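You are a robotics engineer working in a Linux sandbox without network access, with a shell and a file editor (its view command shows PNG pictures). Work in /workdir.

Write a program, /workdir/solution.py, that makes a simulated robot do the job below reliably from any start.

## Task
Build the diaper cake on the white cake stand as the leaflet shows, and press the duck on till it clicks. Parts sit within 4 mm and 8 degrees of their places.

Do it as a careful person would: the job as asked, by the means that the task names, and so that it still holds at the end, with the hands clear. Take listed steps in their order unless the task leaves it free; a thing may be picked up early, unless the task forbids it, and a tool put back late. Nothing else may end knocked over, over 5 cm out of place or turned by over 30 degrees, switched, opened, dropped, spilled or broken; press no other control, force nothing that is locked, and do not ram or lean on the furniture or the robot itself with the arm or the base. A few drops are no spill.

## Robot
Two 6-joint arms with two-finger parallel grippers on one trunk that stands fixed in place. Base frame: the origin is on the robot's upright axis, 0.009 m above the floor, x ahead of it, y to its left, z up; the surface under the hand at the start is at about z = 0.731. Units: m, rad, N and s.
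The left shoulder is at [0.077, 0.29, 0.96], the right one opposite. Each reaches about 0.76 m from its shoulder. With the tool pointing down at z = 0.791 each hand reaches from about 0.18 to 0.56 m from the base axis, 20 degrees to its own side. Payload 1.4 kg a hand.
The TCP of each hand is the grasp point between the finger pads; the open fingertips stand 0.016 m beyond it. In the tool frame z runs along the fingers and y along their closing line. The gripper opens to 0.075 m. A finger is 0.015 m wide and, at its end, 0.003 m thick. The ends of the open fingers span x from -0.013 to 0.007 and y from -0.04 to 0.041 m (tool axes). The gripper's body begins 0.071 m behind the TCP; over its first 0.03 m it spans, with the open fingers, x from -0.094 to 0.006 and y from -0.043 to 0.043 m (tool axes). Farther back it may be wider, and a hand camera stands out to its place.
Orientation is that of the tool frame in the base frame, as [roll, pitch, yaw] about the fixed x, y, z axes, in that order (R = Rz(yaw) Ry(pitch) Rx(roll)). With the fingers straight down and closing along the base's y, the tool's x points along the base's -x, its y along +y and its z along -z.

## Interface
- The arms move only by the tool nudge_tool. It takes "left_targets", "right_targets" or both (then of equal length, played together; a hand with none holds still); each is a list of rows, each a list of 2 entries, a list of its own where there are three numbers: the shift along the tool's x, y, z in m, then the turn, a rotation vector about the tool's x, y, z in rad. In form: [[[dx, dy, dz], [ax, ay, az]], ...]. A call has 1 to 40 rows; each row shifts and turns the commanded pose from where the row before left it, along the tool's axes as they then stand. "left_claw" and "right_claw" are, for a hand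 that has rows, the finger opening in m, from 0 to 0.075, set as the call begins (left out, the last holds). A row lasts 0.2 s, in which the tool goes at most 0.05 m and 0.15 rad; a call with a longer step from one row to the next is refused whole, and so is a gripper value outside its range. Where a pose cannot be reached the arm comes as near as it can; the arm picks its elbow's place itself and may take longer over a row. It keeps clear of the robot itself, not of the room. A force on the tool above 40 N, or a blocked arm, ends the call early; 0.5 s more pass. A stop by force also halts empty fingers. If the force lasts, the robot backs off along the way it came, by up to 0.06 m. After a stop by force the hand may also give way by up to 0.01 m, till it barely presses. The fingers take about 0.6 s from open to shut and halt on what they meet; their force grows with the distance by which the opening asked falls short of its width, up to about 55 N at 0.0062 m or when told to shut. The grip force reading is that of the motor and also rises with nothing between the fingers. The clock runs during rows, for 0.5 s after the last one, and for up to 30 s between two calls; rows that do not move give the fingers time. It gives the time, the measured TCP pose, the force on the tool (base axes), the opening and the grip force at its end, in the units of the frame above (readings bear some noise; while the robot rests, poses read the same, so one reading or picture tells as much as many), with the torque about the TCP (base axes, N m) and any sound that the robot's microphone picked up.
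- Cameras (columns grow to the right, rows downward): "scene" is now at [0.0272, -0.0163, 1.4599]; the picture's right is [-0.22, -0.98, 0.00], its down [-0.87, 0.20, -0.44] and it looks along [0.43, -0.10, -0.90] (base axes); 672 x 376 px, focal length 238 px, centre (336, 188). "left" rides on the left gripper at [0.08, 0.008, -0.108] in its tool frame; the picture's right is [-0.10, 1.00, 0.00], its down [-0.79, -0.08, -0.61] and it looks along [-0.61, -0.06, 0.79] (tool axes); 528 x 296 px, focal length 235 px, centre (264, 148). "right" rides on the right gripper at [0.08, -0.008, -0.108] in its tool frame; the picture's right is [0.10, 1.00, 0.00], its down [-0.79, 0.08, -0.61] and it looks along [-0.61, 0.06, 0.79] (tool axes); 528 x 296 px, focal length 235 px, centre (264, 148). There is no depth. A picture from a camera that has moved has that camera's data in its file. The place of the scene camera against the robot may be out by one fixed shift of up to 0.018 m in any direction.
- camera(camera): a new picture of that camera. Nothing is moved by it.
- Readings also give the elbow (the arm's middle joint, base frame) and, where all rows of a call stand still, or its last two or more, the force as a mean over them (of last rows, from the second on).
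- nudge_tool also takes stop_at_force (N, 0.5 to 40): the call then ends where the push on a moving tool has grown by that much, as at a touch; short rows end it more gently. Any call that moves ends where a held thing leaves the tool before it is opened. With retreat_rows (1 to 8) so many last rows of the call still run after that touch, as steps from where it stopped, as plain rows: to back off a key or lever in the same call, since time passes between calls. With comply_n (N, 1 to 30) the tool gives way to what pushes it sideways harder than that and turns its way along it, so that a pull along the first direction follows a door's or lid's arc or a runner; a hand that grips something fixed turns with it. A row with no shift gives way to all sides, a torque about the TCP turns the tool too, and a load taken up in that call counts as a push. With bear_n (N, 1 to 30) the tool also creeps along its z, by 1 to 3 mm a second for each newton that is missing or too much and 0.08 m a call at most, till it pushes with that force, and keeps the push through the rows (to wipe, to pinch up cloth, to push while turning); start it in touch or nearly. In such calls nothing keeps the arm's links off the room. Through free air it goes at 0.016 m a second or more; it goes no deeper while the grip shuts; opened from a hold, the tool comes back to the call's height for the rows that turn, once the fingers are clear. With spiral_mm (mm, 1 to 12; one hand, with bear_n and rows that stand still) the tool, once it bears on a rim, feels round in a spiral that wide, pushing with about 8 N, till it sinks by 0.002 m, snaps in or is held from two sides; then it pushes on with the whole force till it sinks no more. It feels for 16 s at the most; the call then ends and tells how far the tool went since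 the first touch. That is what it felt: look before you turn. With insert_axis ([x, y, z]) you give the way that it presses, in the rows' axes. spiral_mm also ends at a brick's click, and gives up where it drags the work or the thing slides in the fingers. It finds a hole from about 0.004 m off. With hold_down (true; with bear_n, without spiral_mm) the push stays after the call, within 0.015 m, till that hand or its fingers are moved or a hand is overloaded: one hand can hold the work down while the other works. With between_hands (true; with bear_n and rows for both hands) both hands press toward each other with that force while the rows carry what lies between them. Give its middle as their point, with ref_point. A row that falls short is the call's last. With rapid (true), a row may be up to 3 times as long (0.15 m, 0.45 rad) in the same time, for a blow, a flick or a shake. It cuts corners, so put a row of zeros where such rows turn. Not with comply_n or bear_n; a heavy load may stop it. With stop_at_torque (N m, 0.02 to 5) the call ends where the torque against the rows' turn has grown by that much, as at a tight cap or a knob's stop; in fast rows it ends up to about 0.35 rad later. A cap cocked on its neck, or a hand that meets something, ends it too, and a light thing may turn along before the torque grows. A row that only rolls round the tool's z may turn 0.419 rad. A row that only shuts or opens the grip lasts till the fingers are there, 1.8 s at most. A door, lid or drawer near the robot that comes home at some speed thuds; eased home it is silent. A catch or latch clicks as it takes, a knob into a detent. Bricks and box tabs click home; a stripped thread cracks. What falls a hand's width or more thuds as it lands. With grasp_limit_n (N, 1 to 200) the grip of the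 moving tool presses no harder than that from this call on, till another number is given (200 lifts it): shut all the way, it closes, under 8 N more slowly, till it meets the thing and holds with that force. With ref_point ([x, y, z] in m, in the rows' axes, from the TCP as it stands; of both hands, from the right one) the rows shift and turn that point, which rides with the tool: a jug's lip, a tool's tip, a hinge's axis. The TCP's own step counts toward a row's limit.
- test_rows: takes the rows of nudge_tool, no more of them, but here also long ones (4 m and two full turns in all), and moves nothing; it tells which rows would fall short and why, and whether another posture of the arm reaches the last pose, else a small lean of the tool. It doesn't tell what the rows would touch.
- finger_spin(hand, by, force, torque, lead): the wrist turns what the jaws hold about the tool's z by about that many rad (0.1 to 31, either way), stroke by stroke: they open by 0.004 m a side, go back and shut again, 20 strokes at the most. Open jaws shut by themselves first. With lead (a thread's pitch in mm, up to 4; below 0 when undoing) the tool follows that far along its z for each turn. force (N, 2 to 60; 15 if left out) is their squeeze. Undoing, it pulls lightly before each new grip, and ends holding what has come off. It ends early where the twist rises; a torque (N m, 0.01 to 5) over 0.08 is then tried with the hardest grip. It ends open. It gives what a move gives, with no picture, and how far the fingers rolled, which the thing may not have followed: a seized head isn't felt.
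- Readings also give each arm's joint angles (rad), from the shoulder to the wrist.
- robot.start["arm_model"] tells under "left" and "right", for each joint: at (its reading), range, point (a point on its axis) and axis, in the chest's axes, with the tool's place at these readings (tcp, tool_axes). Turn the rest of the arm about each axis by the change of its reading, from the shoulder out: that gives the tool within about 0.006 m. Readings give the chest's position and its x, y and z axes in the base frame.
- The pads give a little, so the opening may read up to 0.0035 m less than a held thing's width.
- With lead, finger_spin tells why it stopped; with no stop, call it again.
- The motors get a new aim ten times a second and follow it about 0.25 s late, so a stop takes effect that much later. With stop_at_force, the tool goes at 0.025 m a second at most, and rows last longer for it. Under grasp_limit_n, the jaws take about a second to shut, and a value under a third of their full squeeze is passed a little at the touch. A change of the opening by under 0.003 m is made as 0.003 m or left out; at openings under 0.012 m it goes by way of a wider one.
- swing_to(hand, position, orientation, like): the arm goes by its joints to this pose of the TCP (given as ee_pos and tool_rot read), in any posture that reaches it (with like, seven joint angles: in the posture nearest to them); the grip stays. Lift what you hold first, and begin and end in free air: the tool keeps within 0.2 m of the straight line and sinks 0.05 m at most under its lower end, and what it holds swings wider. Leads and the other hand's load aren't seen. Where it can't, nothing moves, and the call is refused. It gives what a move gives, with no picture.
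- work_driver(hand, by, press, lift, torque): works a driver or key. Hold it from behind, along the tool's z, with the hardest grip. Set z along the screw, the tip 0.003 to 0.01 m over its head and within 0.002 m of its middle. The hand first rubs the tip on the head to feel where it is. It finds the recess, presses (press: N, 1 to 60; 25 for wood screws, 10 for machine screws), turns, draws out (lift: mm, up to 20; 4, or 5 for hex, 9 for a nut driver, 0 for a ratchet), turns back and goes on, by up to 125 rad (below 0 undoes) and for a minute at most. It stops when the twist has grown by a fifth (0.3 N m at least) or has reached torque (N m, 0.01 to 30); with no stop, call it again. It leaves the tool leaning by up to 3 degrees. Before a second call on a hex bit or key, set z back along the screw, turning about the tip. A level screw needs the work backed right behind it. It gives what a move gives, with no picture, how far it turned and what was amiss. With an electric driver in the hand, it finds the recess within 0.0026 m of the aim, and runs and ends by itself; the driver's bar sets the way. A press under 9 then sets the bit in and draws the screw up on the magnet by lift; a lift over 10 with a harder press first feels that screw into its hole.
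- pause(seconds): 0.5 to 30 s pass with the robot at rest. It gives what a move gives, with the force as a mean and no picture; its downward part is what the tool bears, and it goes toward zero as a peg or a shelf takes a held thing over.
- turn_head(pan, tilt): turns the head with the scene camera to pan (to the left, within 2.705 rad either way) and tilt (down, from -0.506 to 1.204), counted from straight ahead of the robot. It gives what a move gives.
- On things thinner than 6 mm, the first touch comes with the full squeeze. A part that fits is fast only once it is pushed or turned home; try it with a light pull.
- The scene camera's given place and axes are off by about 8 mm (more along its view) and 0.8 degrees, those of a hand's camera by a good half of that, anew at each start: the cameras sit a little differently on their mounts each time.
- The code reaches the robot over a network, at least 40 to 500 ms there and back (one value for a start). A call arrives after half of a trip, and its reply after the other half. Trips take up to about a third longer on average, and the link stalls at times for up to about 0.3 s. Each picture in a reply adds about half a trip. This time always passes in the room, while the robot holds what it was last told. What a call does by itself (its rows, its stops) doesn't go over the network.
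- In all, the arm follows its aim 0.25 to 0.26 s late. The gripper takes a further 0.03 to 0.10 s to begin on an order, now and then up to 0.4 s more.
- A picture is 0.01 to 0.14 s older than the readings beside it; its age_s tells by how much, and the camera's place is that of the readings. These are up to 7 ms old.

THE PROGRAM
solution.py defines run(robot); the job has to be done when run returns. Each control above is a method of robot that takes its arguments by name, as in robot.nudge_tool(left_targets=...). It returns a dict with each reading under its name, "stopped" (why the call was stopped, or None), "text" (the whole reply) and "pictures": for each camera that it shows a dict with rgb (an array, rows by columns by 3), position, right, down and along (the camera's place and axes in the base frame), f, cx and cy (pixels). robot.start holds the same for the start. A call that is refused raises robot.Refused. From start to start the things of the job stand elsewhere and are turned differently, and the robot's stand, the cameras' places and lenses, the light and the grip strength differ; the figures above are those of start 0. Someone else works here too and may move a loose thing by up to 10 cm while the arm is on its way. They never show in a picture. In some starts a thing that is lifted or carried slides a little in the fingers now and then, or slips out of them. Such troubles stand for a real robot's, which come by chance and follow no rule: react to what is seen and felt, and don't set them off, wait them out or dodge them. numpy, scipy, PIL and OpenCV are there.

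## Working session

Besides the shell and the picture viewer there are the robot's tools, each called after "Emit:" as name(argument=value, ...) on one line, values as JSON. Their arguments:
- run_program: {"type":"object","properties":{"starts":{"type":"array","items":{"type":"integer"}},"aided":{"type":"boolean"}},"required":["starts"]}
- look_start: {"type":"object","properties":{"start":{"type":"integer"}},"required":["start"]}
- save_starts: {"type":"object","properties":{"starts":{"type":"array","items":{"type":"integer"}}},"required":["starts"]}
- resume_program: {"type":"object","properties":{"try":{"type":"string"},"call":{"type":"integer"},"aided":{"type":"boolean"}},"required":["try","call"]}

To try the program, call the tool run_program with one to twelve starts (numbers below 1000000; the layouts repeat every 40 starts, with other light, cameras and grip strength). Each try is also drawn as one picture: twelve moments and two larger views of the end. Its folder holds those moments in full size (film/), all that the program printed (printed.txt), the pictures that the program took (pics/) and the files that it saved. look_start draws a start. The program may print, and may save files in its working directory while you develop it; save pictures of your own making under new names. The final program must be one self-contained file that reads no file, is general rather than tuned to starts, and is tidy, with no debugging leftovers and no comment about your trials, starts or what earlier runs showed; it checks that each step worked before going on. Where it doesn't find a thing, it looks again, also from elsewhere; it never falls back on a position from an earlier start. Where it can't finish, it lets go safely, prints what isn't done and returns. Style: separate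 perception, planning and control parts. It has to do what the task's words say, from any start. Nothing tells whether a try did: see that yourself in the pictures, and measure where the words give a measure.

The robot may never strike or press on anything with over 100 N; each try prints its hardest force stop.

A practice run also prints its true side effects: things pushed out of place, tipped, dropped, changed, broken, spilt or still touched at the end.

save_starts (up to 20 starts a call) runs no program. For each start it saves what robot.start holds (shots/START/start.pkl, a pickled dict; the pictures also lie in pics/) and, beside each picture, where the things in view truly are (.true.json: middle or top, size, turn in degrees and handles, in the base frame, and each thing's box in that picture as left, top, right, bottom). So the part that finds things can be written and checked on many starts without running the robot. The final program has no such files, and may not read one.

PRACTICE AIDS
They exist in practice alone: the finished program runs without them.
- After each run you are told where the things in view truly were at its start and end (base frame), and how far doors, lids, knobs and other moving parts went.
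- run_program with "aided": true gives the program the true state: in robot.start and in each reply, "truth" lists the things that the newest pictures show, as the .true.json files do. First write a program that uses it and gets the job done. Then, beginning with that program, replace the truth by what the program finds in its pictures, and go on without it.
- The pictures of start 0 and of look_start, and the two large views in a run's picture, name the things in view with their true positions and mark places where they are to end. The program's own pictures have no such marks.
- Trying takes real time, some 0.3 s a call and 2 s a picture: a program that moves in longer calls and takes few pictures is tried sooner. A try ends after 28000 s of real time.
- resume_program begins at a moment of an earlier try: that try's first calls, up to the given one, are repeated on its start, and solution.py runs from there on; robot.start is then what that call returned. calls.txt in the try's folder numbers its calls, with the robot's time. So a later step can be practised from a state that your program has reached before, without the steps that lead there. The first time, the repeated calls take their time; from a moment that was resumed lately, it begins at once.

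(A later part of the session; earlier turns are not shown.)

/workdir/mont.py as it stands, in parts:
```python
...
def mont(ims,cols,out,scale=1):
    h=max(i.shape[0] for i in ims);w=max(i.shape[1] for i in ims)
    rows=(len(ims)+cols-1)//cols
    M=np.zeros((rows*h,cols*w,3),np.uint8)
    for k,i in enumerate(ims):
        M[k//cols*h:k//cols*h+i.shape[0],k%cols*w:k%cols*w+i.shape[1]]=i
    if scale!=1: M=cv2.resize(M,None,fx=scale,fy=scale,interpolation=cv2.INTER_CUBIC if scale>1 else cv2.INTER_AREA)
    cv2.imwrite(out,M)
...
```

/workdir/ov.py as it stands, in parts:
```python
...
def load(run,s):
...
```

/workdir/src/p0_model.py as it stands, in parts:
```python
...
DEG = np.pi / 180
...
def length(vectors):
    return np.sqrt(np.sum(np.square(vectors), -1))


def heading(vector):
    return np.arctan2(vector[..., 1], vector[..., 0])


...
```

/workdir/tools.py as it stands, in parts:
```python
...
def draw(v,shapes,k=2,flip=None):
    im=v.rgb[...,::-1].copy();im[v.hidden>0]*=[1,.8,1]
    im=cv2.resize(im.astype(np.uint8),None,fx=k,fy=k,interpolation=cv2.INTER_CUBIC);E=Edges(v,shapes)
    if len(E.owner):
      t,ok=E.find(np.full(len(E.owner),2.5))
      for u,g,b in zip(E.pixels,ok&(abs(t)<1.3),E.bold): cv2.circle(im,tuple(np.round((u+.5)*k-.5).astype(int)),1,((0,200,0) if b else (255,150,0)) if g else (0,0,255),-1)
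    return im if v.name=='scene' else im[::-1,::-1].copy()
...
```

```bash
cd /workdir; sed -n '/PICK right duck/,$p' runs/014_start32/trace.txt | grep -v '^left_\|^right_\|^chest\|^head' | cut -c1-190 | sed 's/  */ /g'; for s in 31 38; do echo; sed -n '/PLACE cake \[ *0. *0. 197/,$p' runs/014_start$s/trace.txt | grep  'push\|socket\|!!\|ound' | cut -c1-220| sed 's/  */ /g'; tail -2 runs/014_start$s/trace.txt; done; tail -3 runs/014_start33/trace.txt
```

```text
21 PICK right duck topper [ 427. -373. 17.] pitch 17 q [-0. 0.9 1.5 1. 0.2 -1. ] t=98 cpu=33
23 look scene all 898 0.97 part 34 0.97 duck t at [ -7.4 -359.9 16.9] yaw 150 tilt 105.9 est-true [ 0.6 -2.9 0.9] true yaw 150.0 tilt 107
24 look right all 396 0.98 part 134 0.99 duck t at [ -6.3 -359.8 16.9] yaw 150 tilt 105.9 est-true [ 1.7 -2.8 0.9] true yaw 150.0 tilt 107
25 glide miss [-0.3 1.7 0.9] z 54 F [0.9, -0.1, 1.9]
25 settle miss [-0.3 1.7 0.9]
26 glide miss [ 0. -0.8 1. ] z 26 F [0.9, 1.3, 2.0]
26 settle miss [ 0. -0.8 1. ]
27 grip (0, 20) 0.0518 16.4
28 glide miss [-1.5 0.5 -5. ] z 55 F [0.4, 0.8, -2.8]
28 PLACE cake [ 0. 0. 197.] yaw 150
29 look right all 320 0.95 part 119 0.97 duck t at [ -8.6 -359. 39.5] yaw 157 tilt 108.3 est-true [ 0.4 -3. -0.5] true yaw 157.0 tilt 108
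33 look right all 120 0.47 part 120 0.47 duck t at [ -4.7 -1.3 258.6] yaw 150 tilt 1.5 est-true [ 1.3 -0.3 0.6] true yaw 154.0 tilt 2
34 look left all 316 0.98 part 34 0.97 duck t at [ -4.9 -1.5 258.5] yaw 151 tilt 1.8 est-true [ 1.1 -0.5 0.5] true yaw 154.0 tilt 2
35 glide miss [-0.3 -0.4 -1.4] z 239 F [0.4, 0.6, 1.8]
36 look right all 126 0.58 part 113 0.55 duck t at [ 0. -0.4 246.7] yaw 150 tilt 0.5 est-true [ 2. -0.4 0.7] true yaw 152.0 tilt 1
37 look left all 268 0.97 part 27 0.93 duck t at [ -0.2 -0.5 246.6] yaw 151 tilt 0.6 est-true [ 1.8 -0.5 0.6] true yaw 152.0 tilt 1
39 settle miss [-0.2 -0.1 -0.8]
40 glide miss [ 0.2 0.2 -0.2] z 231 F [1.1, -0.1, -0.2]
41 look left all 239 0.96 part 25 0.96 duck t at [ 0.2 0.1 240. ] yaw 150 tilt 0.3 est-true [1.2 0.1 1. ] true yaw 151.0 tilt 1
41 socket at [0.3 0. 9.9]
42 glide miss [-0. 0.2 0.3] z 225 F [0.6, -0.7, 2.6]
43 look left all 234 0.98 part 27 0.96 duck t at [ -0.3 0.1 234.4] yaw 151 tilt 0.3 est-true [0.7 0.1 0.4] true yaw 151.0 tilt 1
43 socket at [-0.2 -0. 4.4]
44 glide miss [ 1.3 -0.5 5.2] z 219 F [-1.4, -0.9, 4.6]
45 look left all 227 0.97 part 26 1.00 duck t at [ 0.8 -0.4 233.4] yaw 151 tilt 1.2 est-true [ 1.8 -1.4 -0.6] true yaw 151.0 tilt 2
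45 socket at [ 1.5 -0.3 3.3]
46 glide miss [ 0.8 1.6 12.7] z 211 F [-0.1, -0.9, 2.8]
47 look left all 214 1.00 part 25 1.00 duck t at [ 0.2 1.9 234.4] yaw 152 tilt 3.2 est-true [ 1.2 -0.1 0.4] true yaw 151.0 tilt 3
47 socket at [0.8 0.1 4.4]
48 push 3 True dq [ -0.1 7.9 1.6 -15.3 -1.6 2.2] aim [ 1.5 24.4 18.5 58.7 -5.1 -2.2] [1.0, -0.4, 4.5] [0.0, 0.09, 0.0] socket [0.4 0.3 3.7]
49 look left all 216 0.98 part 25 0.96 duck t at [ -0.4 1.9 233.9] yaw 152 tilt 3.5 est-true [ 0.6 -0.1 -0.1] true yaw 151.0 tilt 3
50 push 6 True dq [ -0.1 15.9 7.5 -33.5 0.7 2.7] aim [ 1.6 33.3 25.4 93.5 -11.1 -3.3] [1.3, -0.4, 6.1] [-0.01, 0.08, 0.01] socket [-0.2 -0.6 2.4]
51 look left all 221 0.98 part 27 0.93 duck t at [ -1.1 1.2 232.5] yaw 153 tilt 3.3 est-true [ 0.9 0.2 -0.5] true yaw 151.0 tilt 3
52 push 10 True dq [ -1.3 28.2 10.9 -58.5 -1.7 4.2] aim [ 2.9 43.6 39.1 140.5 -13.6 -5.7] [1.6, 0.4, 8.7] [0.06, 0.06, -0.02] socket [-0.4 -0.7 1.3]
53 look left all 217 0.96 part 24 0.88 duck t at [ -1.6 0.8 231.6] yaw 153 tilt 3.3 est-true [ 0.4 -0.2 -1.4] true yaw 151.0 tilt 3
54 push 14 True dq [ 2.4 38.3 18.9 -77.7 5. 3.8] aim [ -0.7 56. 48.2 181.7 -25.2 -6. ] [3.7, 2.9, 9.7] [0.07, 0.05, 0.02] socket [-1.9 -0.6 -1.3]
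55 look left all 227 0.96 part 35 0.91 duck t at [ -2.8 1. 232.8] yaw 153 tilt 4.1 est-true [ 0.2 -0. 0.8] true yaw 152.0 tilt 6
56 push 18 True dq [ 0.4 55.1 25.4 -105.1 3.6 8.1] aim [ 1.3 61.9 58.9 231.2 -28.7 -11.2] [1.9, 1.7, 11.2] [0.12, 0.13, -0.09] socket [-1.6 -1.1 -0.7]
57 look left all 224 0.98 part 38 0.95 duck t at [ -2.9 1.3 233.2] yaw 152 tilt 5.5 est-true [1.1 0.3 1.2] true yaw 152.0 tilt 6
58 !! {'stopped': 'stopped in row 4 (right hand): the held thing left the tool; the commanded pose is now the measured one', 'stopped in row 4 (right hand)': 'the held thing left the tool
58 push 22 False dq [ -1.1 145.4 108.5 135.7 -25.6 2.4] aim [0. 0. 0. 0. 0. 0.] [0.1, 1.4, -0.1] [-0.05, -0.03, -0.01] socket [ -47.5 -20.2 -110.9]
59 look left all 252 0.60 part 11 0.00 duck t at [-38.8 -13.1 117.2] yaw 154 tilt 20.0 est-true [ -37.8 -13.1 -115.8] true yaw 155.0 tilt 0
59 time: 120.6
right joints allow a turn about the tool's z of: [1.92, -1.396]
stopped in row 4 (right hand): the held thing left the tool; the commanded pose is now the measured one
61 grip (np.float64(0.082),) 0.075 0.1
62 glide miss [ 0.3 1.4 -0.6] z 146 F [1.9, 2.1, -3.1]
63 look right all 305 0.33 part 152 0.09 duck t at [-37.7 -9. 111.4] yaw 154 tilt 19.6 est-true [ -36.7 -9. -121.6] true yaw 155.0 tilt 0
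64 look left all 269 0.63 part 13 0.00 duck t at [-37.7 -9. 111.4] yaw 154 tilt 19.6 est-true [ -36.7 -9. -121.6] true yaw 155.0 tilt 0

44 socket at [ 1.4 -0.6 12.9]
46 socket at [ 2.9 0. 11.2]
48 socket at [ 4. 0.5 10.7]
50 socket at [ 3.4 -1.4 9.9]
51 push 3 True dq [ 1.4 14.7 4.5 -9.8 0.7 3.9] aim [ 0.4 22.1 23.1 52. 10.5 -2.9] [0.3, -1.1, 4.5] [0.13, -0.03, 0.02] socket [ 2.1 -1. 2.5]
53 push 6 True dq [ -0. 24. 10.7 -38.7 -0.6 7.5] aim [ 1.9 33. 32. 98.9 10.4 -6.2] [0.0, 0.1, 5.9] [0.08, 0.07, 0.01] socket [ 0.9 -3.4 3.7]
55 push 10 True dq [ 2.4 36.9 16.4 -64.8 3.5 10.9] aim [ -0.3 47.1 46.5 148.9 4.7 -9. ] [-0.3, -0.1, 8.2] [0.05, 0.03, 0.0] socket [ 0.5 -3. 0.8]
57 push 14 True dq [ 4.2 48.3 27.4 -97.3 6.3 12.9] aim [ -2. 62.6 55.6 205.3 0.2 -10.5] [1.6, 1.9, 10.0] [0.16, 0.09, 0.04] socket [-1.1 -3.1 -1.9]
59 push 18 True dq [ 1.1 65. 36.7 -139.6 5.9 19.4] aim [ 1.3 72.9 66.5 271.5 -1.1 -16.4] [3.2, 1.2, 10.7] [0.24, 0.05, 0.08] socket [ 0.3 -3.3 -1.7]
61 push 22 True dq [ 2.3 72.4 41.1 -154.2 5.5 23.4] aim [ 0.3 92.3 82.3 310. -2.3 -19.9] [3.4, 2.1, 14.8] [0.23, 0.09, 0.05] socket [-0.8 -2.9 -3.6]
63 push 26 True dq [ 1. 89.4 49.4 -197. 9.4 35.8] aim [ 1.8 102.3 94.2 376.7 -7.9 -31.7] [3.8, 2.2, 15.9] [0.35, 0.1, 0.09] socket [ 0.4 -2.9 -1.6]
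65 !! {'stopped': 'stopped in row 5 (right hand): the held thing left the tool; the commanded pose is now the measured one', 'stopped in row 5 (right hand)': 'the held thing left the tool; the commanded pose is now th
65 push 30 False dq [ 0.8 223.4 161. 161. 5.7 13.5] aim [0. 0. 0. 0. 0. 0.] [0.8, 1.2, -0.3] [-0.05, 0.02, -0.08] socket [ -76.3 -41.5 -182.6]
70   look right all 466 0.49 part 120 0.09 duck t at [-51.3 -32.3  42.4] yaw 127 tilt 33.8 est-true [ -51.3  -33.3 -190.6] true yaw 115.0 tilt 0
71   look left all 189 0.83 part 0 0.00 duck t at [-51.4 -32.4  42.4] yaw 127 tilt 33.8 est-true [ -51.4  -33.4 -190.6] true yaw 115.0 tilt 0

425   glide miss [ 3.  -3.   6.8] z 79 F [0.3, 0.2, -1.4]
426   look right all 352 0.94 part 131 1.00 duck t at [-108.3 -255.6   17.4] yaw 96 tilt 106.9 est-true [ 1.7 -2.6  0.4] true yaw 96.0 tilt 107
256   glide miss [1.3 0.2 2.1] z 159 F [0.6, 0.7, -1.8]
257   look left all 306 0.70 part 32 0.69 diaper at [-30.9 -37.4  67. ] yaw 50 tilt 0.0 est-true [ 1.1 -0.4  3. ] true yaw -149.0 tilt 0
258   look right all 496 0.88 part 46 0.33 diaper at [-31.  -37.3  66.9] yaw 50 tilt 0.6 est-true [ 1.  -0.3  2.9] true yaw -149.0 tilt 0
```

```bash
cd /workdir && cat > tr.sh <<'E'
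#!/bin/bash
# tr.sh RUN START from to
awk -v a=$3 -v b=$4 '$1+0>=a && $1+0<=b' runs/$(printf %03d $1)_start$2*/trace.txt | sed 's/  */ /g; s/\[ /[/g; s/est-true/e/; s/true yaw/ty/; s/\.0 tilt/ t/g; s/ miss//; s/ look//; s/ F \[.*//; s/diaper at//; s/ribbon at//; s/duck t at//; s/cake t at//; s/terry at//' | cut -c1-170
E
chmod +x tr.sh; ./tr.sh 14 31 21 48; echo; grep -n 'PICK\|PLACE' runs/014_start38/trace.txt | cut -d: -f2 | cut -c1-110 | tail -16;  sed -n '/PICK right cake tier/,/PICK.*terry/p' runs/014_start38/trace.txt | sed 's/  */ /g' | cut -c1-150| tail -28
```

```text
21 PICK right duck topper [456. -407. 17.] pitch 17 q [-0.5 0.9 1.5 0.8 -0.3 1.1] t=87 cpu=26
23 scene all 955 0.96 part 55 0.98  [-85. -381.1 16.9] yaw 1 tilt 105.9 e [-0. -3.1 -0.1] ty 0 t 107
24 right all 283 1.00 part 139 1.00  [-84.8 -381.4 16.9] yaw 1 tilt 105.9 e [0.2 -3.4 -0.1] ty 0 t 107
25 glide [2.7 -0.5 4.2] z 54
26 settle [0.2 1. -0.1]
27 glide [-0.2 1.4 0.2] z 26
27 settle [-0.2 1.4 0.2]
28 grip (0, 20) 0.0499 16.9
29 glide [-5.4 2.8 -6. ] z 57
29 PLACE cake [0. 0. 197.] yaw 130
30 right all 288 0.83 part 121 0.61  [-90.9 -382.2 40.4] yaw 6 tilt 106.1 e [-2.9 -4.2 0.4] ty 17 t 105
34 right all 121 0.45 part 121 0.45  [1.2 0.4 259. ] yaw 130 tilt 1.5 e [3.2 -3.6 1. ] ty 122 t 10
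35 left all 250 0.97 part 24 0.79  [-0.2 -0.6 258. ] yaw 130 tilt 1.5 e [1.8 -4.6 0. ] ty 122 t 10
36 glide [-0.6 -0.7 -1.8] z 239
37 right all 124 0.57 part 113 0.53  [-0.4 -0.7 246.5] yaw 130 tilt 1.3 e [1.6 -3.7 -0.5] ty 121 t 9
38 left all 238 0.94 part 46 0.78  [-0.2 -0.4 246.5] yaw 130 tilt 1.6 e [1.8 -3.4 -0.5] ty 121 t 9
42 settle [0. -0.7 -0. ]
43 glide [1.3 -0.6 2.9] z 231
44 left all 229 0.94 part 46 0.78  [1.2 -0.6 242.9] yaw 130 tilt 0.3 e [2.2 -3.6 -1.1] ty 121 t 8
44 socket at [1.4 -0.6 12.9]
45 glide [1.9 0.4 7.4] z 225
46 left all 217 0.97 part 43 0.98  [2. 0.7 241.2] yaw 130 tilt 2.0 e [2. -3.3 -0.8] ty 121 t 8
46 socket at [2.9 0. 11.2]
47 glide [2.5 1.3 12.6] z 219
48 left all 222 0.95 part 46 0.91  [2.4 1.4 240.7] yaw 130 tilt 3.2 e [2.4 -3.6 -1.3] ty 121 t 8
48 socket at [4. 0.5 10.7]

174 PICK right diaper roll [375. 254.  42.] pitch 45 q [ 1.   1.1  1.   0.3 -0.1  0. ] t=351 cpu=46
185 PLACE cake [-49.6  -7.5  20. ] yaw 0
201 PICK left diaper roll [295. 394.  42.] pitch 57 q [-0.1  0.   2.7  0.2 -0.9 -1.2] t=391 cpu=48
209 PLACE cake [-25.1 -43.5  20. ] yaw 0
244 PICK right cake tier [ 599. -227.   22.] pitch 30 q [ 0.2  0.9  1.4  0.3 -0.  -0. ] t=471 cpu=51
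253 PLACE cake [  0.   0. 105.] yaw 150
273 PICK left terry roll [282. -79.  42.] pitch 30 q [-1.   0.5  1.9  0.2  0.   0. ] t=519 cpu=56
283 PLACE cake [ 29.9   8.  108. ] yaw 0
301 PICK right terry roll [ 500. -430.   42.] pitch 30 q [-0.3  0.6  1.8  0.2 -0.   0. ] t=560 cpu=58
313 PLACE cake [  8.  -29.9 108. ] yaw 0
331 PICK left terry roll [ 275. -212.   42.] pitch 30 q [-1.2  0.9  1.2  0.5 -0.  -0. ] t=601 cpu=59
342 PLACE cake [-29.9  -8.  108. ] yaw 0
360 PICK right terry roll [ 356. -327.   42.] pitch 45 q [-0.3  0.   2.6 -0.  -0.6 -0.7] t=641 cpu=60
368 PLACE cake [ -8.   29.9 108. ] yaw 0
385 PICK right duck topper [ 385. -200.   17.] pitch 8 q [ 0.4  0.7  1.8  0.7  0.1 -1.1] t=687 cpu=66
394 PLACE table [ 311. -250.   26.] yaw 90
244 PICK right cake tier [ 599. -227. 22.] pitch 30 q [ 0.2 0.9 1.4 0.3 -0. -0. ] t=471 cpu=51
247 look scene all 573 0.90 part 100 1.00 cake t at [ 151.7 -233.9 21.7] yaw 119 tilt 0.0 est-true [ 4.6 1.6 -0.3] true yaw 119.0 tilt 0
248 look right all 307 0.90 part 191 1.00 cake t at [ 151. -234.2 21.7] yaw 119 tilt 0.0 est-true [ 3.8 1.3 -0.3] true yaw 119.0 tilt 0
249 glide miss [0.9 0.3 1.4] z 63 F [-2.4, -1.2, 2.0]
250 settle miss [-0.1 0.3 0.5]
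251 glide miss [-0.5 0.5 -0.9] z 35 F [-0.5, -0.5, 1.8]
251 settle miss [-0.5 0.5 -0.9]
252 grip (0, 25) 0.0034 26.0
253 glide miss [-3.2 -0.8 -6.1] z 64 F [2.2, 0.2, -2.6]
253 PLACE cake [ 0. 0. 105.] yaw 150
254 look right all 394 0.73 part 314 0.71 cake t at [ 145.6 -234. 45.7] yaw 118 tilt 1.4 est-true [ 4.4 1.4 -0.3] true yaw 118.0 tilt 1
257 look right all 332 0.63 part 297 0.61 cake t at [ -2.4 -2.7 248.6] yaw 150 tilt 0.9 est-true [ 1.1 0.2 -1.4] true yaw 149.0 tilt 1
258 look left all 526 0.83 part 182 0.62 cake t at [ -2.5 -2.8 248.7] yaw 150 tilt 0.9 est-true [ 1. 0.1 -1.3] true yaw 149.0 tilt 1
259 glide miss [-0.6 -0.4 -3.7] z 249 F [-2.3, -1.5, -2.3]
260 look right all 324 0.67 part 291 0.65 cake t at [ -1. -0.7 232.7] yaw 150 tilt 0.6 est-true [ 1.5 0.1 -1.3] true yaw 149.0 tilt 1
261 look left all 510 0.85 part 164 0.66 cake t at [ -1. -0.7 232.7] yaw 150 tilt 0.6 est-true [ 1.6 0.1 -1.3] true yaw 149.0 tilt 1
265 settle miss [ 0.2 -0.4 1.2]
266 glide miss [ 0.2 -0.3 2.7] z 222 F [5.4, 3.1, 0.4]
267 glide miss [ 0.7 -0.4 0.8] z 192 F [0.9, -1.1, 2.0]
268 glide miss [ 0.2 -0.3 1.8] z 167 F [0.6, 0.4, 1.7]
269 glide miss [ 0.9 -0.5 1.1] z 138 F [-0.5, -0.2, 2.6]
270 grip (np.float64(0.029),) 0.0294 0.1
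271 glide miss [ 2.7 -1. 3.2] z 195 F [-0.7, 1.5, -1.8]
272 look right all 248 0.91 part 159 0.86 cake t at [ 0.4 0.3 126.4] yaw 150 tilt 0.2 est-true [ 0.9 0.1 -1.6] true yaw 150.0 tilt 0
273 look left all 400 0.94 part 101 0.94 cake t at [ 0.5 0.3 126.7] yaw 150 tilt 0.3 est-true [ 1. 0.1 -1.3] true yaw 150.0 tilt 0
273 PICK left terry roll [282. -79. 42.] pitch 30 q [-1. 0.5 1.9 0.2 0. 0. ] t=519 cpu=56
```

```bash
cd /workdir && python - <<'E'
from ov import *
for s in (33,38):
    get,L,log=load(14,s);last=None
    for i in L:
        t=[t['centre'] for t in L[i][4] if t['name']=='cake stand']
        if t and t[0]!=last: print(s,i,t[0]);last=t[0]
E
python ov.py 14 31 2 1.5 24 29 33 34
```

```text
33 11 [0.434, -0.039, 0.837]
33 128 [0.434, -0.037, 0.837]
33 257 [0.435, -0.037, 0.837]
38 11 [0.45, 0.005, 0.849]
38 222 [0.451, 0.005, 0.849]
38 229 [0.452, 0.004, 0.849]
38 235 [0.453, 0.004, 0.849]
38 243 [0.454, 0.005, 0.849]Traceback (most recent call last):
  File "/workdir/ov.py", line 18, in <module>
    v,sh,T=get(i);im=draw(v,sh,float(sys.argv[4]));cv2.putText(im,str(i),(5,20),0,.6,(0,0,255),2);ims.append(im)
           ~~~^^^
  File "/workdir/ov.py", line 9, in get
    name,pose,hid,shapes,truth=L[i];f=files[i][:-4];j=json.load(open(f+'.json'))
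                               ~^^^
KeyError: 29
```

```bash
cd /workdir && ./tr.sh 14 38 208 244; python ov.py 14 31 2 1.5 24 30 34 35
```

```text
208 grip (0, 15) 0.0392 11.1
209 glide [-1.1 -0.2 0.2] z 114
209 PLACE cake [-25.1 -43.5 20. ] yaw 0
210 left all 122 0.84 part 122 0.84  [-151.9 389.1 72.2] yaw 55 tilt 1.2 e [-3.9 1.1 -0.8] ty 159 t 1
213 left all 425 0.80 part 115 0.67  [-39. -62.6 121. ] yaw -40 tilt 0.3 e [2. -1.6 -2. ] ty 64 t 1
214 right all 395 0.90 part 71 1.00  [-40.3 -62.1 121.4] yaw -40 tilt 0.3 e [0.7 -1.1 -1.6] ty 64 t 1
215 glide [-0.1 -0.2 -1.5] z 157
216 left all 476 0.80 part 112 0.67  [-25.1 -43.2 113.4] yaw -40 tilt 0.4 e [0.9 -1.2 -1.6] ty 64 t 1
217 right all 394 0.90 part 62 0.95  [-25.3 -43.1 113.6] yaw -40 tilt 0.4 e [0.7 -1.1 -1.4] ty 64 t 1
218 settle [-0. -0.8 -1. ]
219 glide [0.4 1.9 -1. ] z 131
220 glide [3.9 -2.4 9.2] z 106
221 glide [-1.2 1. -3.4] z 157
222 left all 476 0.80 part 112 0.69  [-26.3 -42.3 111.8] yaw -40 tilt 0.3 e [1.7 -1.3 -1.2] ty 65 t 1
223 right all 391 0.90 part 58 0.97  [-26.4 -42.3 111.9] yaw -40 tilt 0.1 e [1.6 -1.3 -1.1] ty 65 t 1
225 settle [-0.2 0.2 -0.4]
226 glide [-0.3 1.2 -0.4] z 131
227 glide [2.6 -1.8 9. ] z 105
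228 glide [0.4 2.1 -1.4] z 157
229 left all 480 0.80 part 113 0.67  [-24.4 -41.6 113.8] yaw -40 tilt 0.4 e [2.6 -1.6 -1.2] ty 64 t 0
230 right all 404 0.88 part 69 0.91  [-24.3 -41.7 113.8] yaw -40 tilt 0.5 e [2.7 -1.7 -1.2] ty 64 t 0
231 settle [0.7 0.3 -0.4]
232 glide [-0. 1.2 -0.9] z 131
233 glide [3.1 -1.6 10.8] z 106
234 glide [0.2 1.6 -1.2] z 157
235 left all 476 0.80 part 114 0.69  [-25. -41.7 113.7] yaw -40 tilt 0.2 e [3. -1.7 -1.3] ty 64 t 0
236 right all 400 0.75 part 64 0.91  [-25. -41.8 113.8] yaw -40 tilt 0.0 e [3. -1.8 -1.2] ty 64 t 0
237 settle [0.8 0.1 0.8]
238 glide [-0.6 2.2 -1.3] z 131
239 glide [0.6 -1.2 3.6] z 106
240 glide [-0.6 -2.1 2.9] z 101
241 grip (np.float64(0.048),) 0.0482 0.2
242 glide [1. -0.6 1.8] z 155
243 left all 425 0.80 part 22 0.95  [-24.5 -43.4 62.1] yaw -40 tilt 0.3 e [3.5 -1.4 -0.9] ty 65 t 0
244 right all 372 0.66 part 39 0.82  [-24.6 -43.3 62.2] yaw -40 tilt 0.5 e [3.4 -1.3 -0.8] ty 65 t 0
244 PICK right cake tier [599. -227. 22.] pitch 30 q [0.2 0.9 1.4 0.3 -0. -0. ] t=471 cpu=51
```

View /workdir/v/a.png

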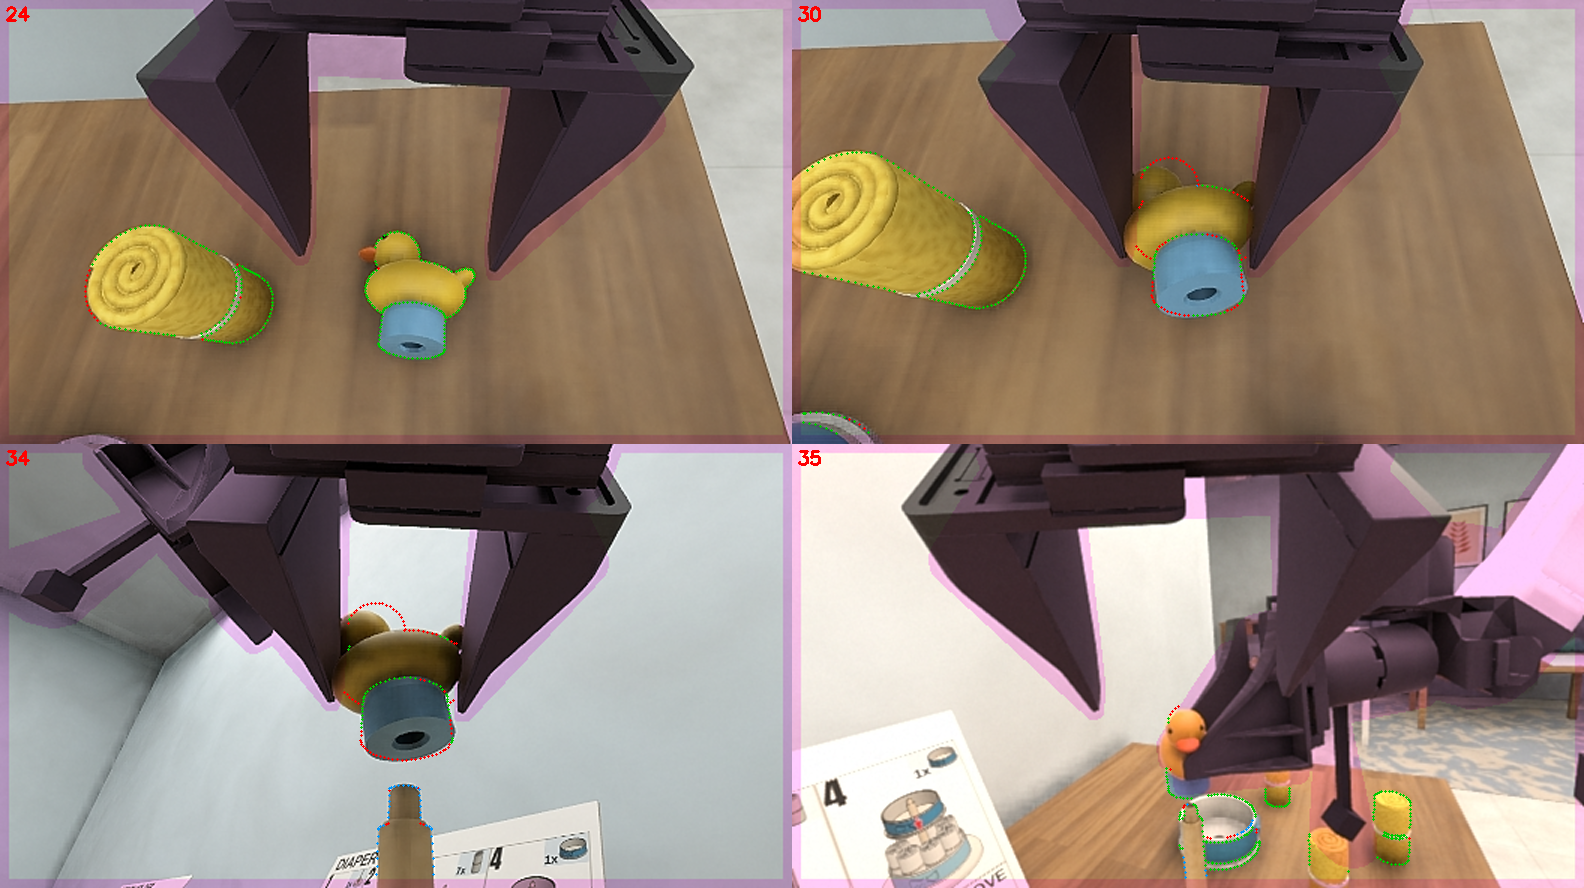

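```bash
cd /workdir && python - <<'E'
from ov import *
get,L,log=load(14,38)
ims=[draw(*get(i)[:2],1.5) for i in (216,217,243,244)]
mont.mont(ims,2,'v/a.png')
for i in (218,219,220,227,233,239,240,241): o=log[i-1][2];print(i,o['left_ee_pos'],o['left_tool_rot'],o['left_contact_force'],o['left_moment'],o['left_finger_gap'])
for i in (217,244):
  T=L[i][4];c=[t['centre'] for t in T if t['name']=='cake stand'][0]
  for t in T:
    d=np.array(t['centre'])-c
    if length(d[:2])<.08: print(t['name'][:6],round(length(d[:2])*1e3,1),round(heading(d)/DEG,1),t['yaw'],end='; ')
  print()
E
```

```text
218 [0.4252, -0.0404, 0.9072] [-3.117, 0.985, 2.749] [-1.4, -0.7, 0.4] [0.0, -0.01, 0.06] 0.0392
219 [0.4258, -0.0379, 0.8812] [-3.126, 0.984, 2.749] [-2.7, 2.8, 0.6] [-0.14, 0.01, 0.02] 0.0392
220 [0.4292, -0.0422, 0.8665] [-3.121, 1.01, 2.756] [-1.7, -0.3, 2.9] [0.14, -0.15, 0.12] 0.0392
227 [0.4278, -0.0419, 0.8656] [-3.103, 1.002, 2.768] [-3.1, 1.0, 3.5] [0.09, -0.3, 0.11] 0.0392
233 [0.4283, -0.0416, 0.8676] [-3.108, 0.988, 2.763] [-1.9, 0.7, 3.5] [0.12, -0.25, 0.13] 0.0392
239 [0.4241, -0.0432, 0.8608] [-3.126, 0.971, 2.74] [-0.2, -0.3, 2.5] [0.09, 0.01, 0.03] 0.0392
240 [0.4227, -0.0444, 0.8552] [-3.121, 0.969, 2.744] [-0.7, -1.2, 2.8] [0.18, -0.12, 0.0] 0.0392
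241 [0.4227, -0.0456, 0.8558] [-3.117, 0.972, 2.742] [-0.2, 1.1, 1.8] [-0.03, 0.01, -0.07] 0.0482
cake s 0.0 0.0 -89.0; ribbon 3.6 56.3 151.0; diaper 49.5 -171.9 104.0; diaper 51.9 -15.6 33.0; diaper 50.1 -63.9 70.0; diaper 50.1 86.6 -174.0; diaper 49.5 136.6 -64.0; diaper 49.4 -121.8 64.0; diaper 49.6 34.3 -80.0; 
cake s 0.0 0.0 -88.0; ribbon 2.2 63.4 152.0; diaper 52.1 -176.7 103.0; diaper 51.7 -14.6 33.0; diaper 50.1 -63.9 71.0; diaper 51.0 87.8 -173.0; diaper 51.6 135.8 -65.0; diaper 50.5 -123.7 65.0; diaper 49.4 35.9 -79.0; 
```

View /workdir/v/a.png

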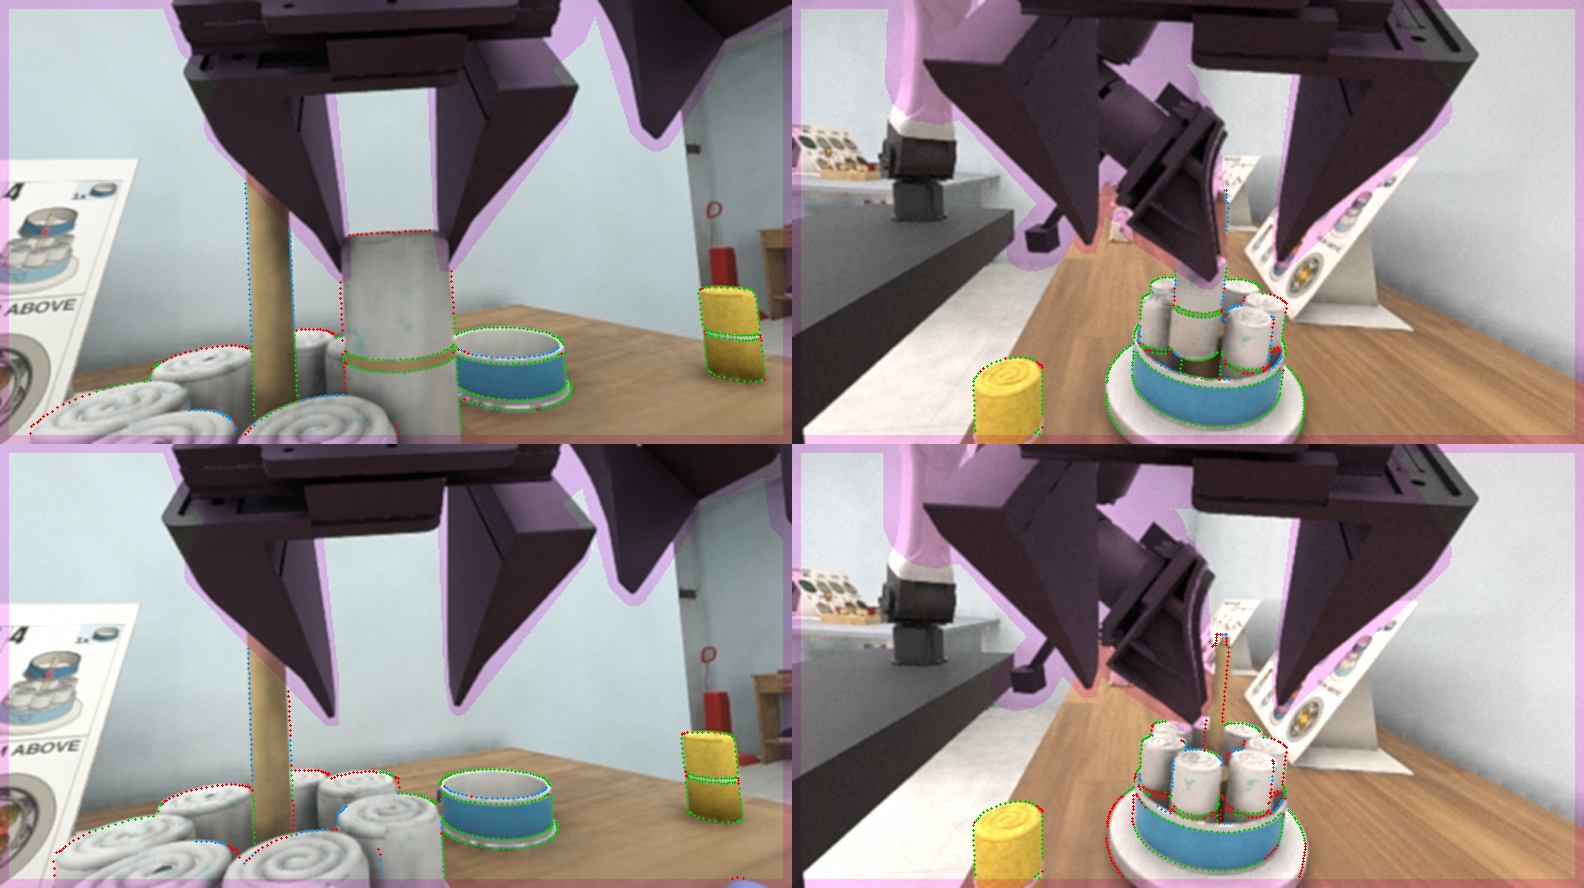

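```bash
cd /workdir && wc -l src/*.py dbg.py e5.py && cat src/p0_model.py
```

```text
  234 src/p0_model.py
  464 src/p1_see.py
  217 src/p2_world.py
  347 src/p3_plan.py
  130 src/p4_control.py
  162 src/p5_job.py
   61 dbg.py
   32 e5.py
 1647 total
"""Builds the diaper cake: band, seven diaper rolls, tier, four terry rolls, duck.

The file has five parts: models, perception, planning, control and the job itself.
Poses are 4 x 4 matrices in a world frame: the base frame, moved up so that the table top is z = 0.
"""
import functools
import itertools

import cv2
import numpy as np
from scipy import ndimage
from scipy.optimize import least_squares
from scipy.sparse import csgraph
from scipy.spatial.transform import Rotation

# ======================================================================================
# Models: geometry, the arms and the parts
# ======================================================================================

X, Y, Z = range(3)
DEG = np.pi / 180
SIDES = {'left': 1, 'right': -1}


class Failed(Exception):
    """A step did not work."""


def shift(x=0.0, y=0.0, z=0.0):
    pose = np.zeros(np.broadcast(x, y, z).shape + (4, 4)) + np.eye(4)
    pose[..., 0, 3], pose[..., 1, 3], pose[..., 2, 3] = x, y, z
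    return pose


def turn(axis, angle):
    pose = np.zeros(np.shape(angle) + (4, 4)) + np.eye(4)
    i, j = (axis + 1) % 3, (axis + 2) % 3
    pose[..., i, i] = pose[..., j, j] = np.cos(angle)
    pose[..., j, i], pose[..., i, j] = np.sin(angle), -np.sin(angle)
    return pose


def make_pose(position, rotation):
    pose = shift(*position)
    pose[:3, :3] = rotation.as_matrix()
    return pose


def inverse(pose):
    out = pose.copy()
    out[..., :3, :3] = np.swapaxes(pose[..., :3, :3], -1, -2)
    out[..., :3, 3:] = -out[..., :3, :3] @ pose[..., :3, 3:]
    return out


def carry(pose, points):
    """The points (n x 3), given in the pose's frame, in the frame outside it."""
    return points @ np.swapaxes(pose[..., :3, :3], -1, -2) + pose[..., None, :3, 3]


def displaced(pose, step):
    """The pose shifted by step[:3] and turned about its own origin by step[3:]."""
    out = pose.copy()
    out[:3, :3] = cv2.Rodrigues(np.array(step[3:], float))[0] @ pose[:3, :3]
    out[:3, 3] += step[:3]
    return out


def rotation_vector(pose):
    return Rotation.from_matrix(pose[..., :3, :3]).as_rotvec()


def length(vectors):
    return np.sqrt(np.sum(np.square(vectors), -1))


def heading(vector):
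    return np.arctan2(vector[..., 1], vector[..., 0])


def wrap(angle):
    return (angle + np.pi) % (2 * np.pi) - np.pi


def round_angles(count):
    return np.arange(count) * 2 * np.pi / count


def circle(radius, z, angles):
    return np.stack(np.broadcast_arrays(radius * np.cos(angles), radius * np.sin(angles), z), -1)


def grid(*axes):
    return np.stack(np.meshgrid(*axes, indexing='ij'), -1).reshape(-1, len(axes)).astype(float)


def pointing(yaw, pitch):
    """Tool orientation with a level closing line; pitch swings the fingers from down to ahead."""
    return turn(Z, yaw) @ turn(Y, np.pi - pitch)


# ---- The arms ----

TABLE_HEIGHT = 0.738  # nominal; the cameras find the true one
JOINT_AXES = (Z, Y, Y, Y, X, Z)
LINKS = shift(*np.array([[.02, 0, 0], [0, 0, .264], [-.06, 0, .245], [0, 0, .074], [0, 0, 0],
                         [.044, 0, .1663]]).T)
JOINT_LOW = np.array([-2.0, -1.5, 0.34, -1.53, -1.5, -2.05])
JOINT_HIGH = np.array([2.0, 2.05, 3.0, 1.53, 1.5, 2.05])
WIDE_OPEN = 0.075


def link_frames(joints):
    """The frames of the six joints and of the tool, from the shoulder."""
    frames, pose = [], np.eye(4)
    for i, axis in enumerate(JOINT_AXES):
        frames.append(pose @ turn(axis, joints[..., i]))
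        pose = frames[-1] @ LINKS[i]
    return np.stack(frames + [pose], -3)


def solve_joints(tool):
    """Joint angles for tool poses given from the shoulder; too far a pose gives a straight elbow."""
    wrist = (tool @ inverse(LINKS[5]))[..., :3, 3]
    swing = heading(wrist)
    local = turn(Z, -swing) @ tool
    slope = np.arctan2(local[..., 0, 2], local[..., 2, 2]) % (2 * np.pi)
    out = length(wrist[..., :2]) - LINKS[0, X, 3] - LINKS[3, Z, 3] * np.sin(slope)
    up = wrist[..., 2] - LINKS[3, Z, 3] * np.cos(slope)
    upper, fore = length(LINKS[1:3, :3, 3])
    bend = np.arccos(np.clip((out ** 2 + up ** 2 - upper ** 2 - fore ** 2) / (2 * upper * fore), -1, 1))
    shoulder = np.arctan2(out, up) - np.arctan2(fore * np.sin(bend), upper + fore * np.cos(bend))
    elbow = bend - np.arctan2(LINKS[2, X, 3], LINKS[2, Z, 3])
    return np.stack([swing, shoulder, elbow, slope - shoulder - elbow,
                     np.arcsin(np.clip(-local[..., 1, 2], -1, 1)),
                     np.arctan2(local[..., 1, 0], local[..., 1, 1])], -1)


def joint_room(joints):
    """How far the nearest joint is from its limit; negative beyond it."""
    return np.minimum(joints - JOINT_LOW, JOINT_HIGH - joints).min(-1)


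def ball_row(start, end, radius, count):
    return np.c_[np.linspace(start, end, count), np.full(count, radius)]


def finger_balls():
    """One finger as balls (x, y, z, radius) in the tool frame, with its pad at y = 0."""
    rows = []
    for z in (.0145, .011, .007, .003, -.002, -.007, -.013, -.019, -.026, -.034, -.043, -.053):
        radius = np.interp(z, (-.055, -.046, -.014, .013), (.0233, .0195, .0065, .003)) / 2
        back = np.interp(z, (-.058, -.044, .0134, .016), (-.085, -.0573, -.009, -.005)) + radius
        front = .0072 - radius
        count = int((front - back) / max(.005, radius)) + 2
        rows.append(ball_row((back, radius, z), (front, radius, z), radius, count))
    corners = [[.004, .0205, -.055, .004], [.0045, .0168, -.046, .0035], [.0045, .0105, -.03, .003]]
    return np.vstack(rows + [corners])


FINGER_BALLS = finger_balls()
PALM_BALLS = np.vstack([ball_row((x, -.031, -.075), (x, .031, -.075), .014, 5)
                        for x in np.linspace(-.082, -.006, 6)])
CAMERA_BALLS = np.vstack([ball_row((-.01, 0, -.118), (.07, 0, -.118), .008, 9),
                          ball_row((.087, -.008, -.118), (.087, .008, -.118), .016, 2)])
MOTOR_BALLS = np.vstack([ball_row((-.044, 0, -.11), (-.044, 0, -.185), .034, 4),
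                         ball_row((-.086, -.012, -.103), (-.086, .012, -.103), .02, 2)])
LINK_BALLS = {1: ball_row((0, 0, .1), (0, 0, .264), .042, 5),
              2: ball_row((-.06, 0, .01), (-.06, 0, .245), .036, 7),
              3: ball_row((-.065, 0, .02), (-.065, 0, .074), .038, 2)}


def hand_pieces(gap):
    """The hand as groups of balls in the tool frame: two fingers, palm, motor, camera."""
    finger = FINGER_BALLS + [0, gap / 2, 0, 0]
    return [finger, finger * [1, -1, 1, 1], PALM_BALLS, MOTOR_BALLS, CAMERA_BALLS]


# ---- The parts ----

WOOD, WHITE, BLUE, YELLOW, TAN, VAGUE = range(6)
PLATE_TOP, DISC_TOP, HUB_TOP, DOWEL_TOP, PEG_TOP = 0.014, 0.020, 0.066, 0.197, 0.210
ROLL_RADIUS, ROLL_HEIGHT = 0.021, 0.085
TIER_FLOOR = 0.003


class Kind:
    """A part's shape: tubes (inner radius, outer radius, bottom, top, colour) about its z axis
    and eggs (centre, half axes, tilt about y, colour). VAGUE pieces give no outline."""

    def __init__(self, name, count, tubes, eggs=(), roughness=0.0003, rounding=0.0):
        self.name, self.count, self.tubes = name, count, tubes
        self.roughness, self.rounding = roughness, rounding
        self.eggs = [(shift(*centre) @ turn(Y, tilt), np.array(half), colour)
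                     for centre, half, tilt, colour in eggs]
        self.radius = max([tube[1] for tube in tubes] + [abs(c[X]) + h[X] for c, h, _, _ in eggs])
        self.height = max([tube[3] for tube in tubes] + [c[Z] + h[Z] for c, h, _, _ in eggs])
        self.size = np.hypot(self.radius, self.height / 2)

    def distance(self, points):
        """Signed distance from the shape of points given in its frame."""
        across, up = np.hypot(points[..., X], points[..., Y]), points[..., Z]
        nearest = np.full(up.shape, np.inf)
        for inner, outer, bottom, top, _ in self.tubes:
            a = np.maximum(across - outer, inner - across) if inner else across - outer
            b = np.maximum(up - top, bottom - up)
            nearest = np.minimum(nearest, np.where((a > 0) & (b > 0), np.hypot(a, b), np.maximum(a, b)))
        for frame, half, _ in self.eggs:
            unit = carry(inverse(frame), points) / half + 1e-9
            nearest = np.minimum(nearest, length(unit) * (length(unit) - 1) / length(unit / half))
        return nearest


STAND = Kind('cake stand', 1, [(0, .0999, .001, PLATE_TOP, WHITE), (0, .07, PLATE_TOP, DISC_TOP, WHITE),
                               (0, .0276, DISC_TOP, .0578, TAN), (0, .025, .0578, HUB_TOP, VAGUE),
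                               (0, .008, HUB_TOP, DOWEL_TOP, TAN), (0, .0049, DOWEL_TOP, .2087, TAN)])
BAND = Kind('ribbon band', 1, [(.0728, .0757, 0, .0457, WHITE), (.0757, .0759, .0048, .04, BLUE)])
TIER = Kind('cake tier', 1, [(.0085, .0602, .001, TIER_FLOOR, WHITE), (.0538, .0566, TIER_FLOOR, .0433, WHITE),
                             (.0566, .0568, .0079, .0391, BLUE)])
DIAPER = Kind('diaper roll', 7, [(0, ROLL_RADIUS, 0, .0843, WHITE), (ROLL_RADIUS, .0212, .0398, .0436, TAN)],
              roughness=0.0005, rounding=0.0038)
TERRY = Kind('terry roll', 4, [(0, ROLL_RADIUS, 0, .0843, YELLOW), (ROLL_RADIUS, .0212, .0396, .0439, WHITE)],
             roughness=0.0005, rounding=0.0038)
DUCK = Kind('duck topper', 1, [(0, .016, 0, .016, BLUE)],
            [((0, 0, .0302), (.0268, .0185, .0161), 0, YELLOW), ((.012, 0, .053), (.0131,) * 3, 0, YELLOW),
             ((-.0242, 0, .0391), (.0092, .0056, .0049), .67, YELLOW),
             ((.027, 0, .052), (.007, .0065, .003), 0, VAGUE)])
KINDS = (STAND, BAND, TIER, DUCK, TERRY, DIAPER)
ROLLS, RINGS = (DIAPER, TERRY), (BAND, TIER)
BOW = -90 * DEG  # where a ring has its bow, in its own frame

# How things rest on the table when they are not upright.
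DUCK_LYING = shift(0, .029, .026) @ turn(Y, -4.6 * DEG) @ turn(X, 106 * DEG)
ROLL_LYING = shift(-ROLL_HEIGHT / 2, 0, ROLL_RADIUS) @ turn(Y, 90 * DEG)
```

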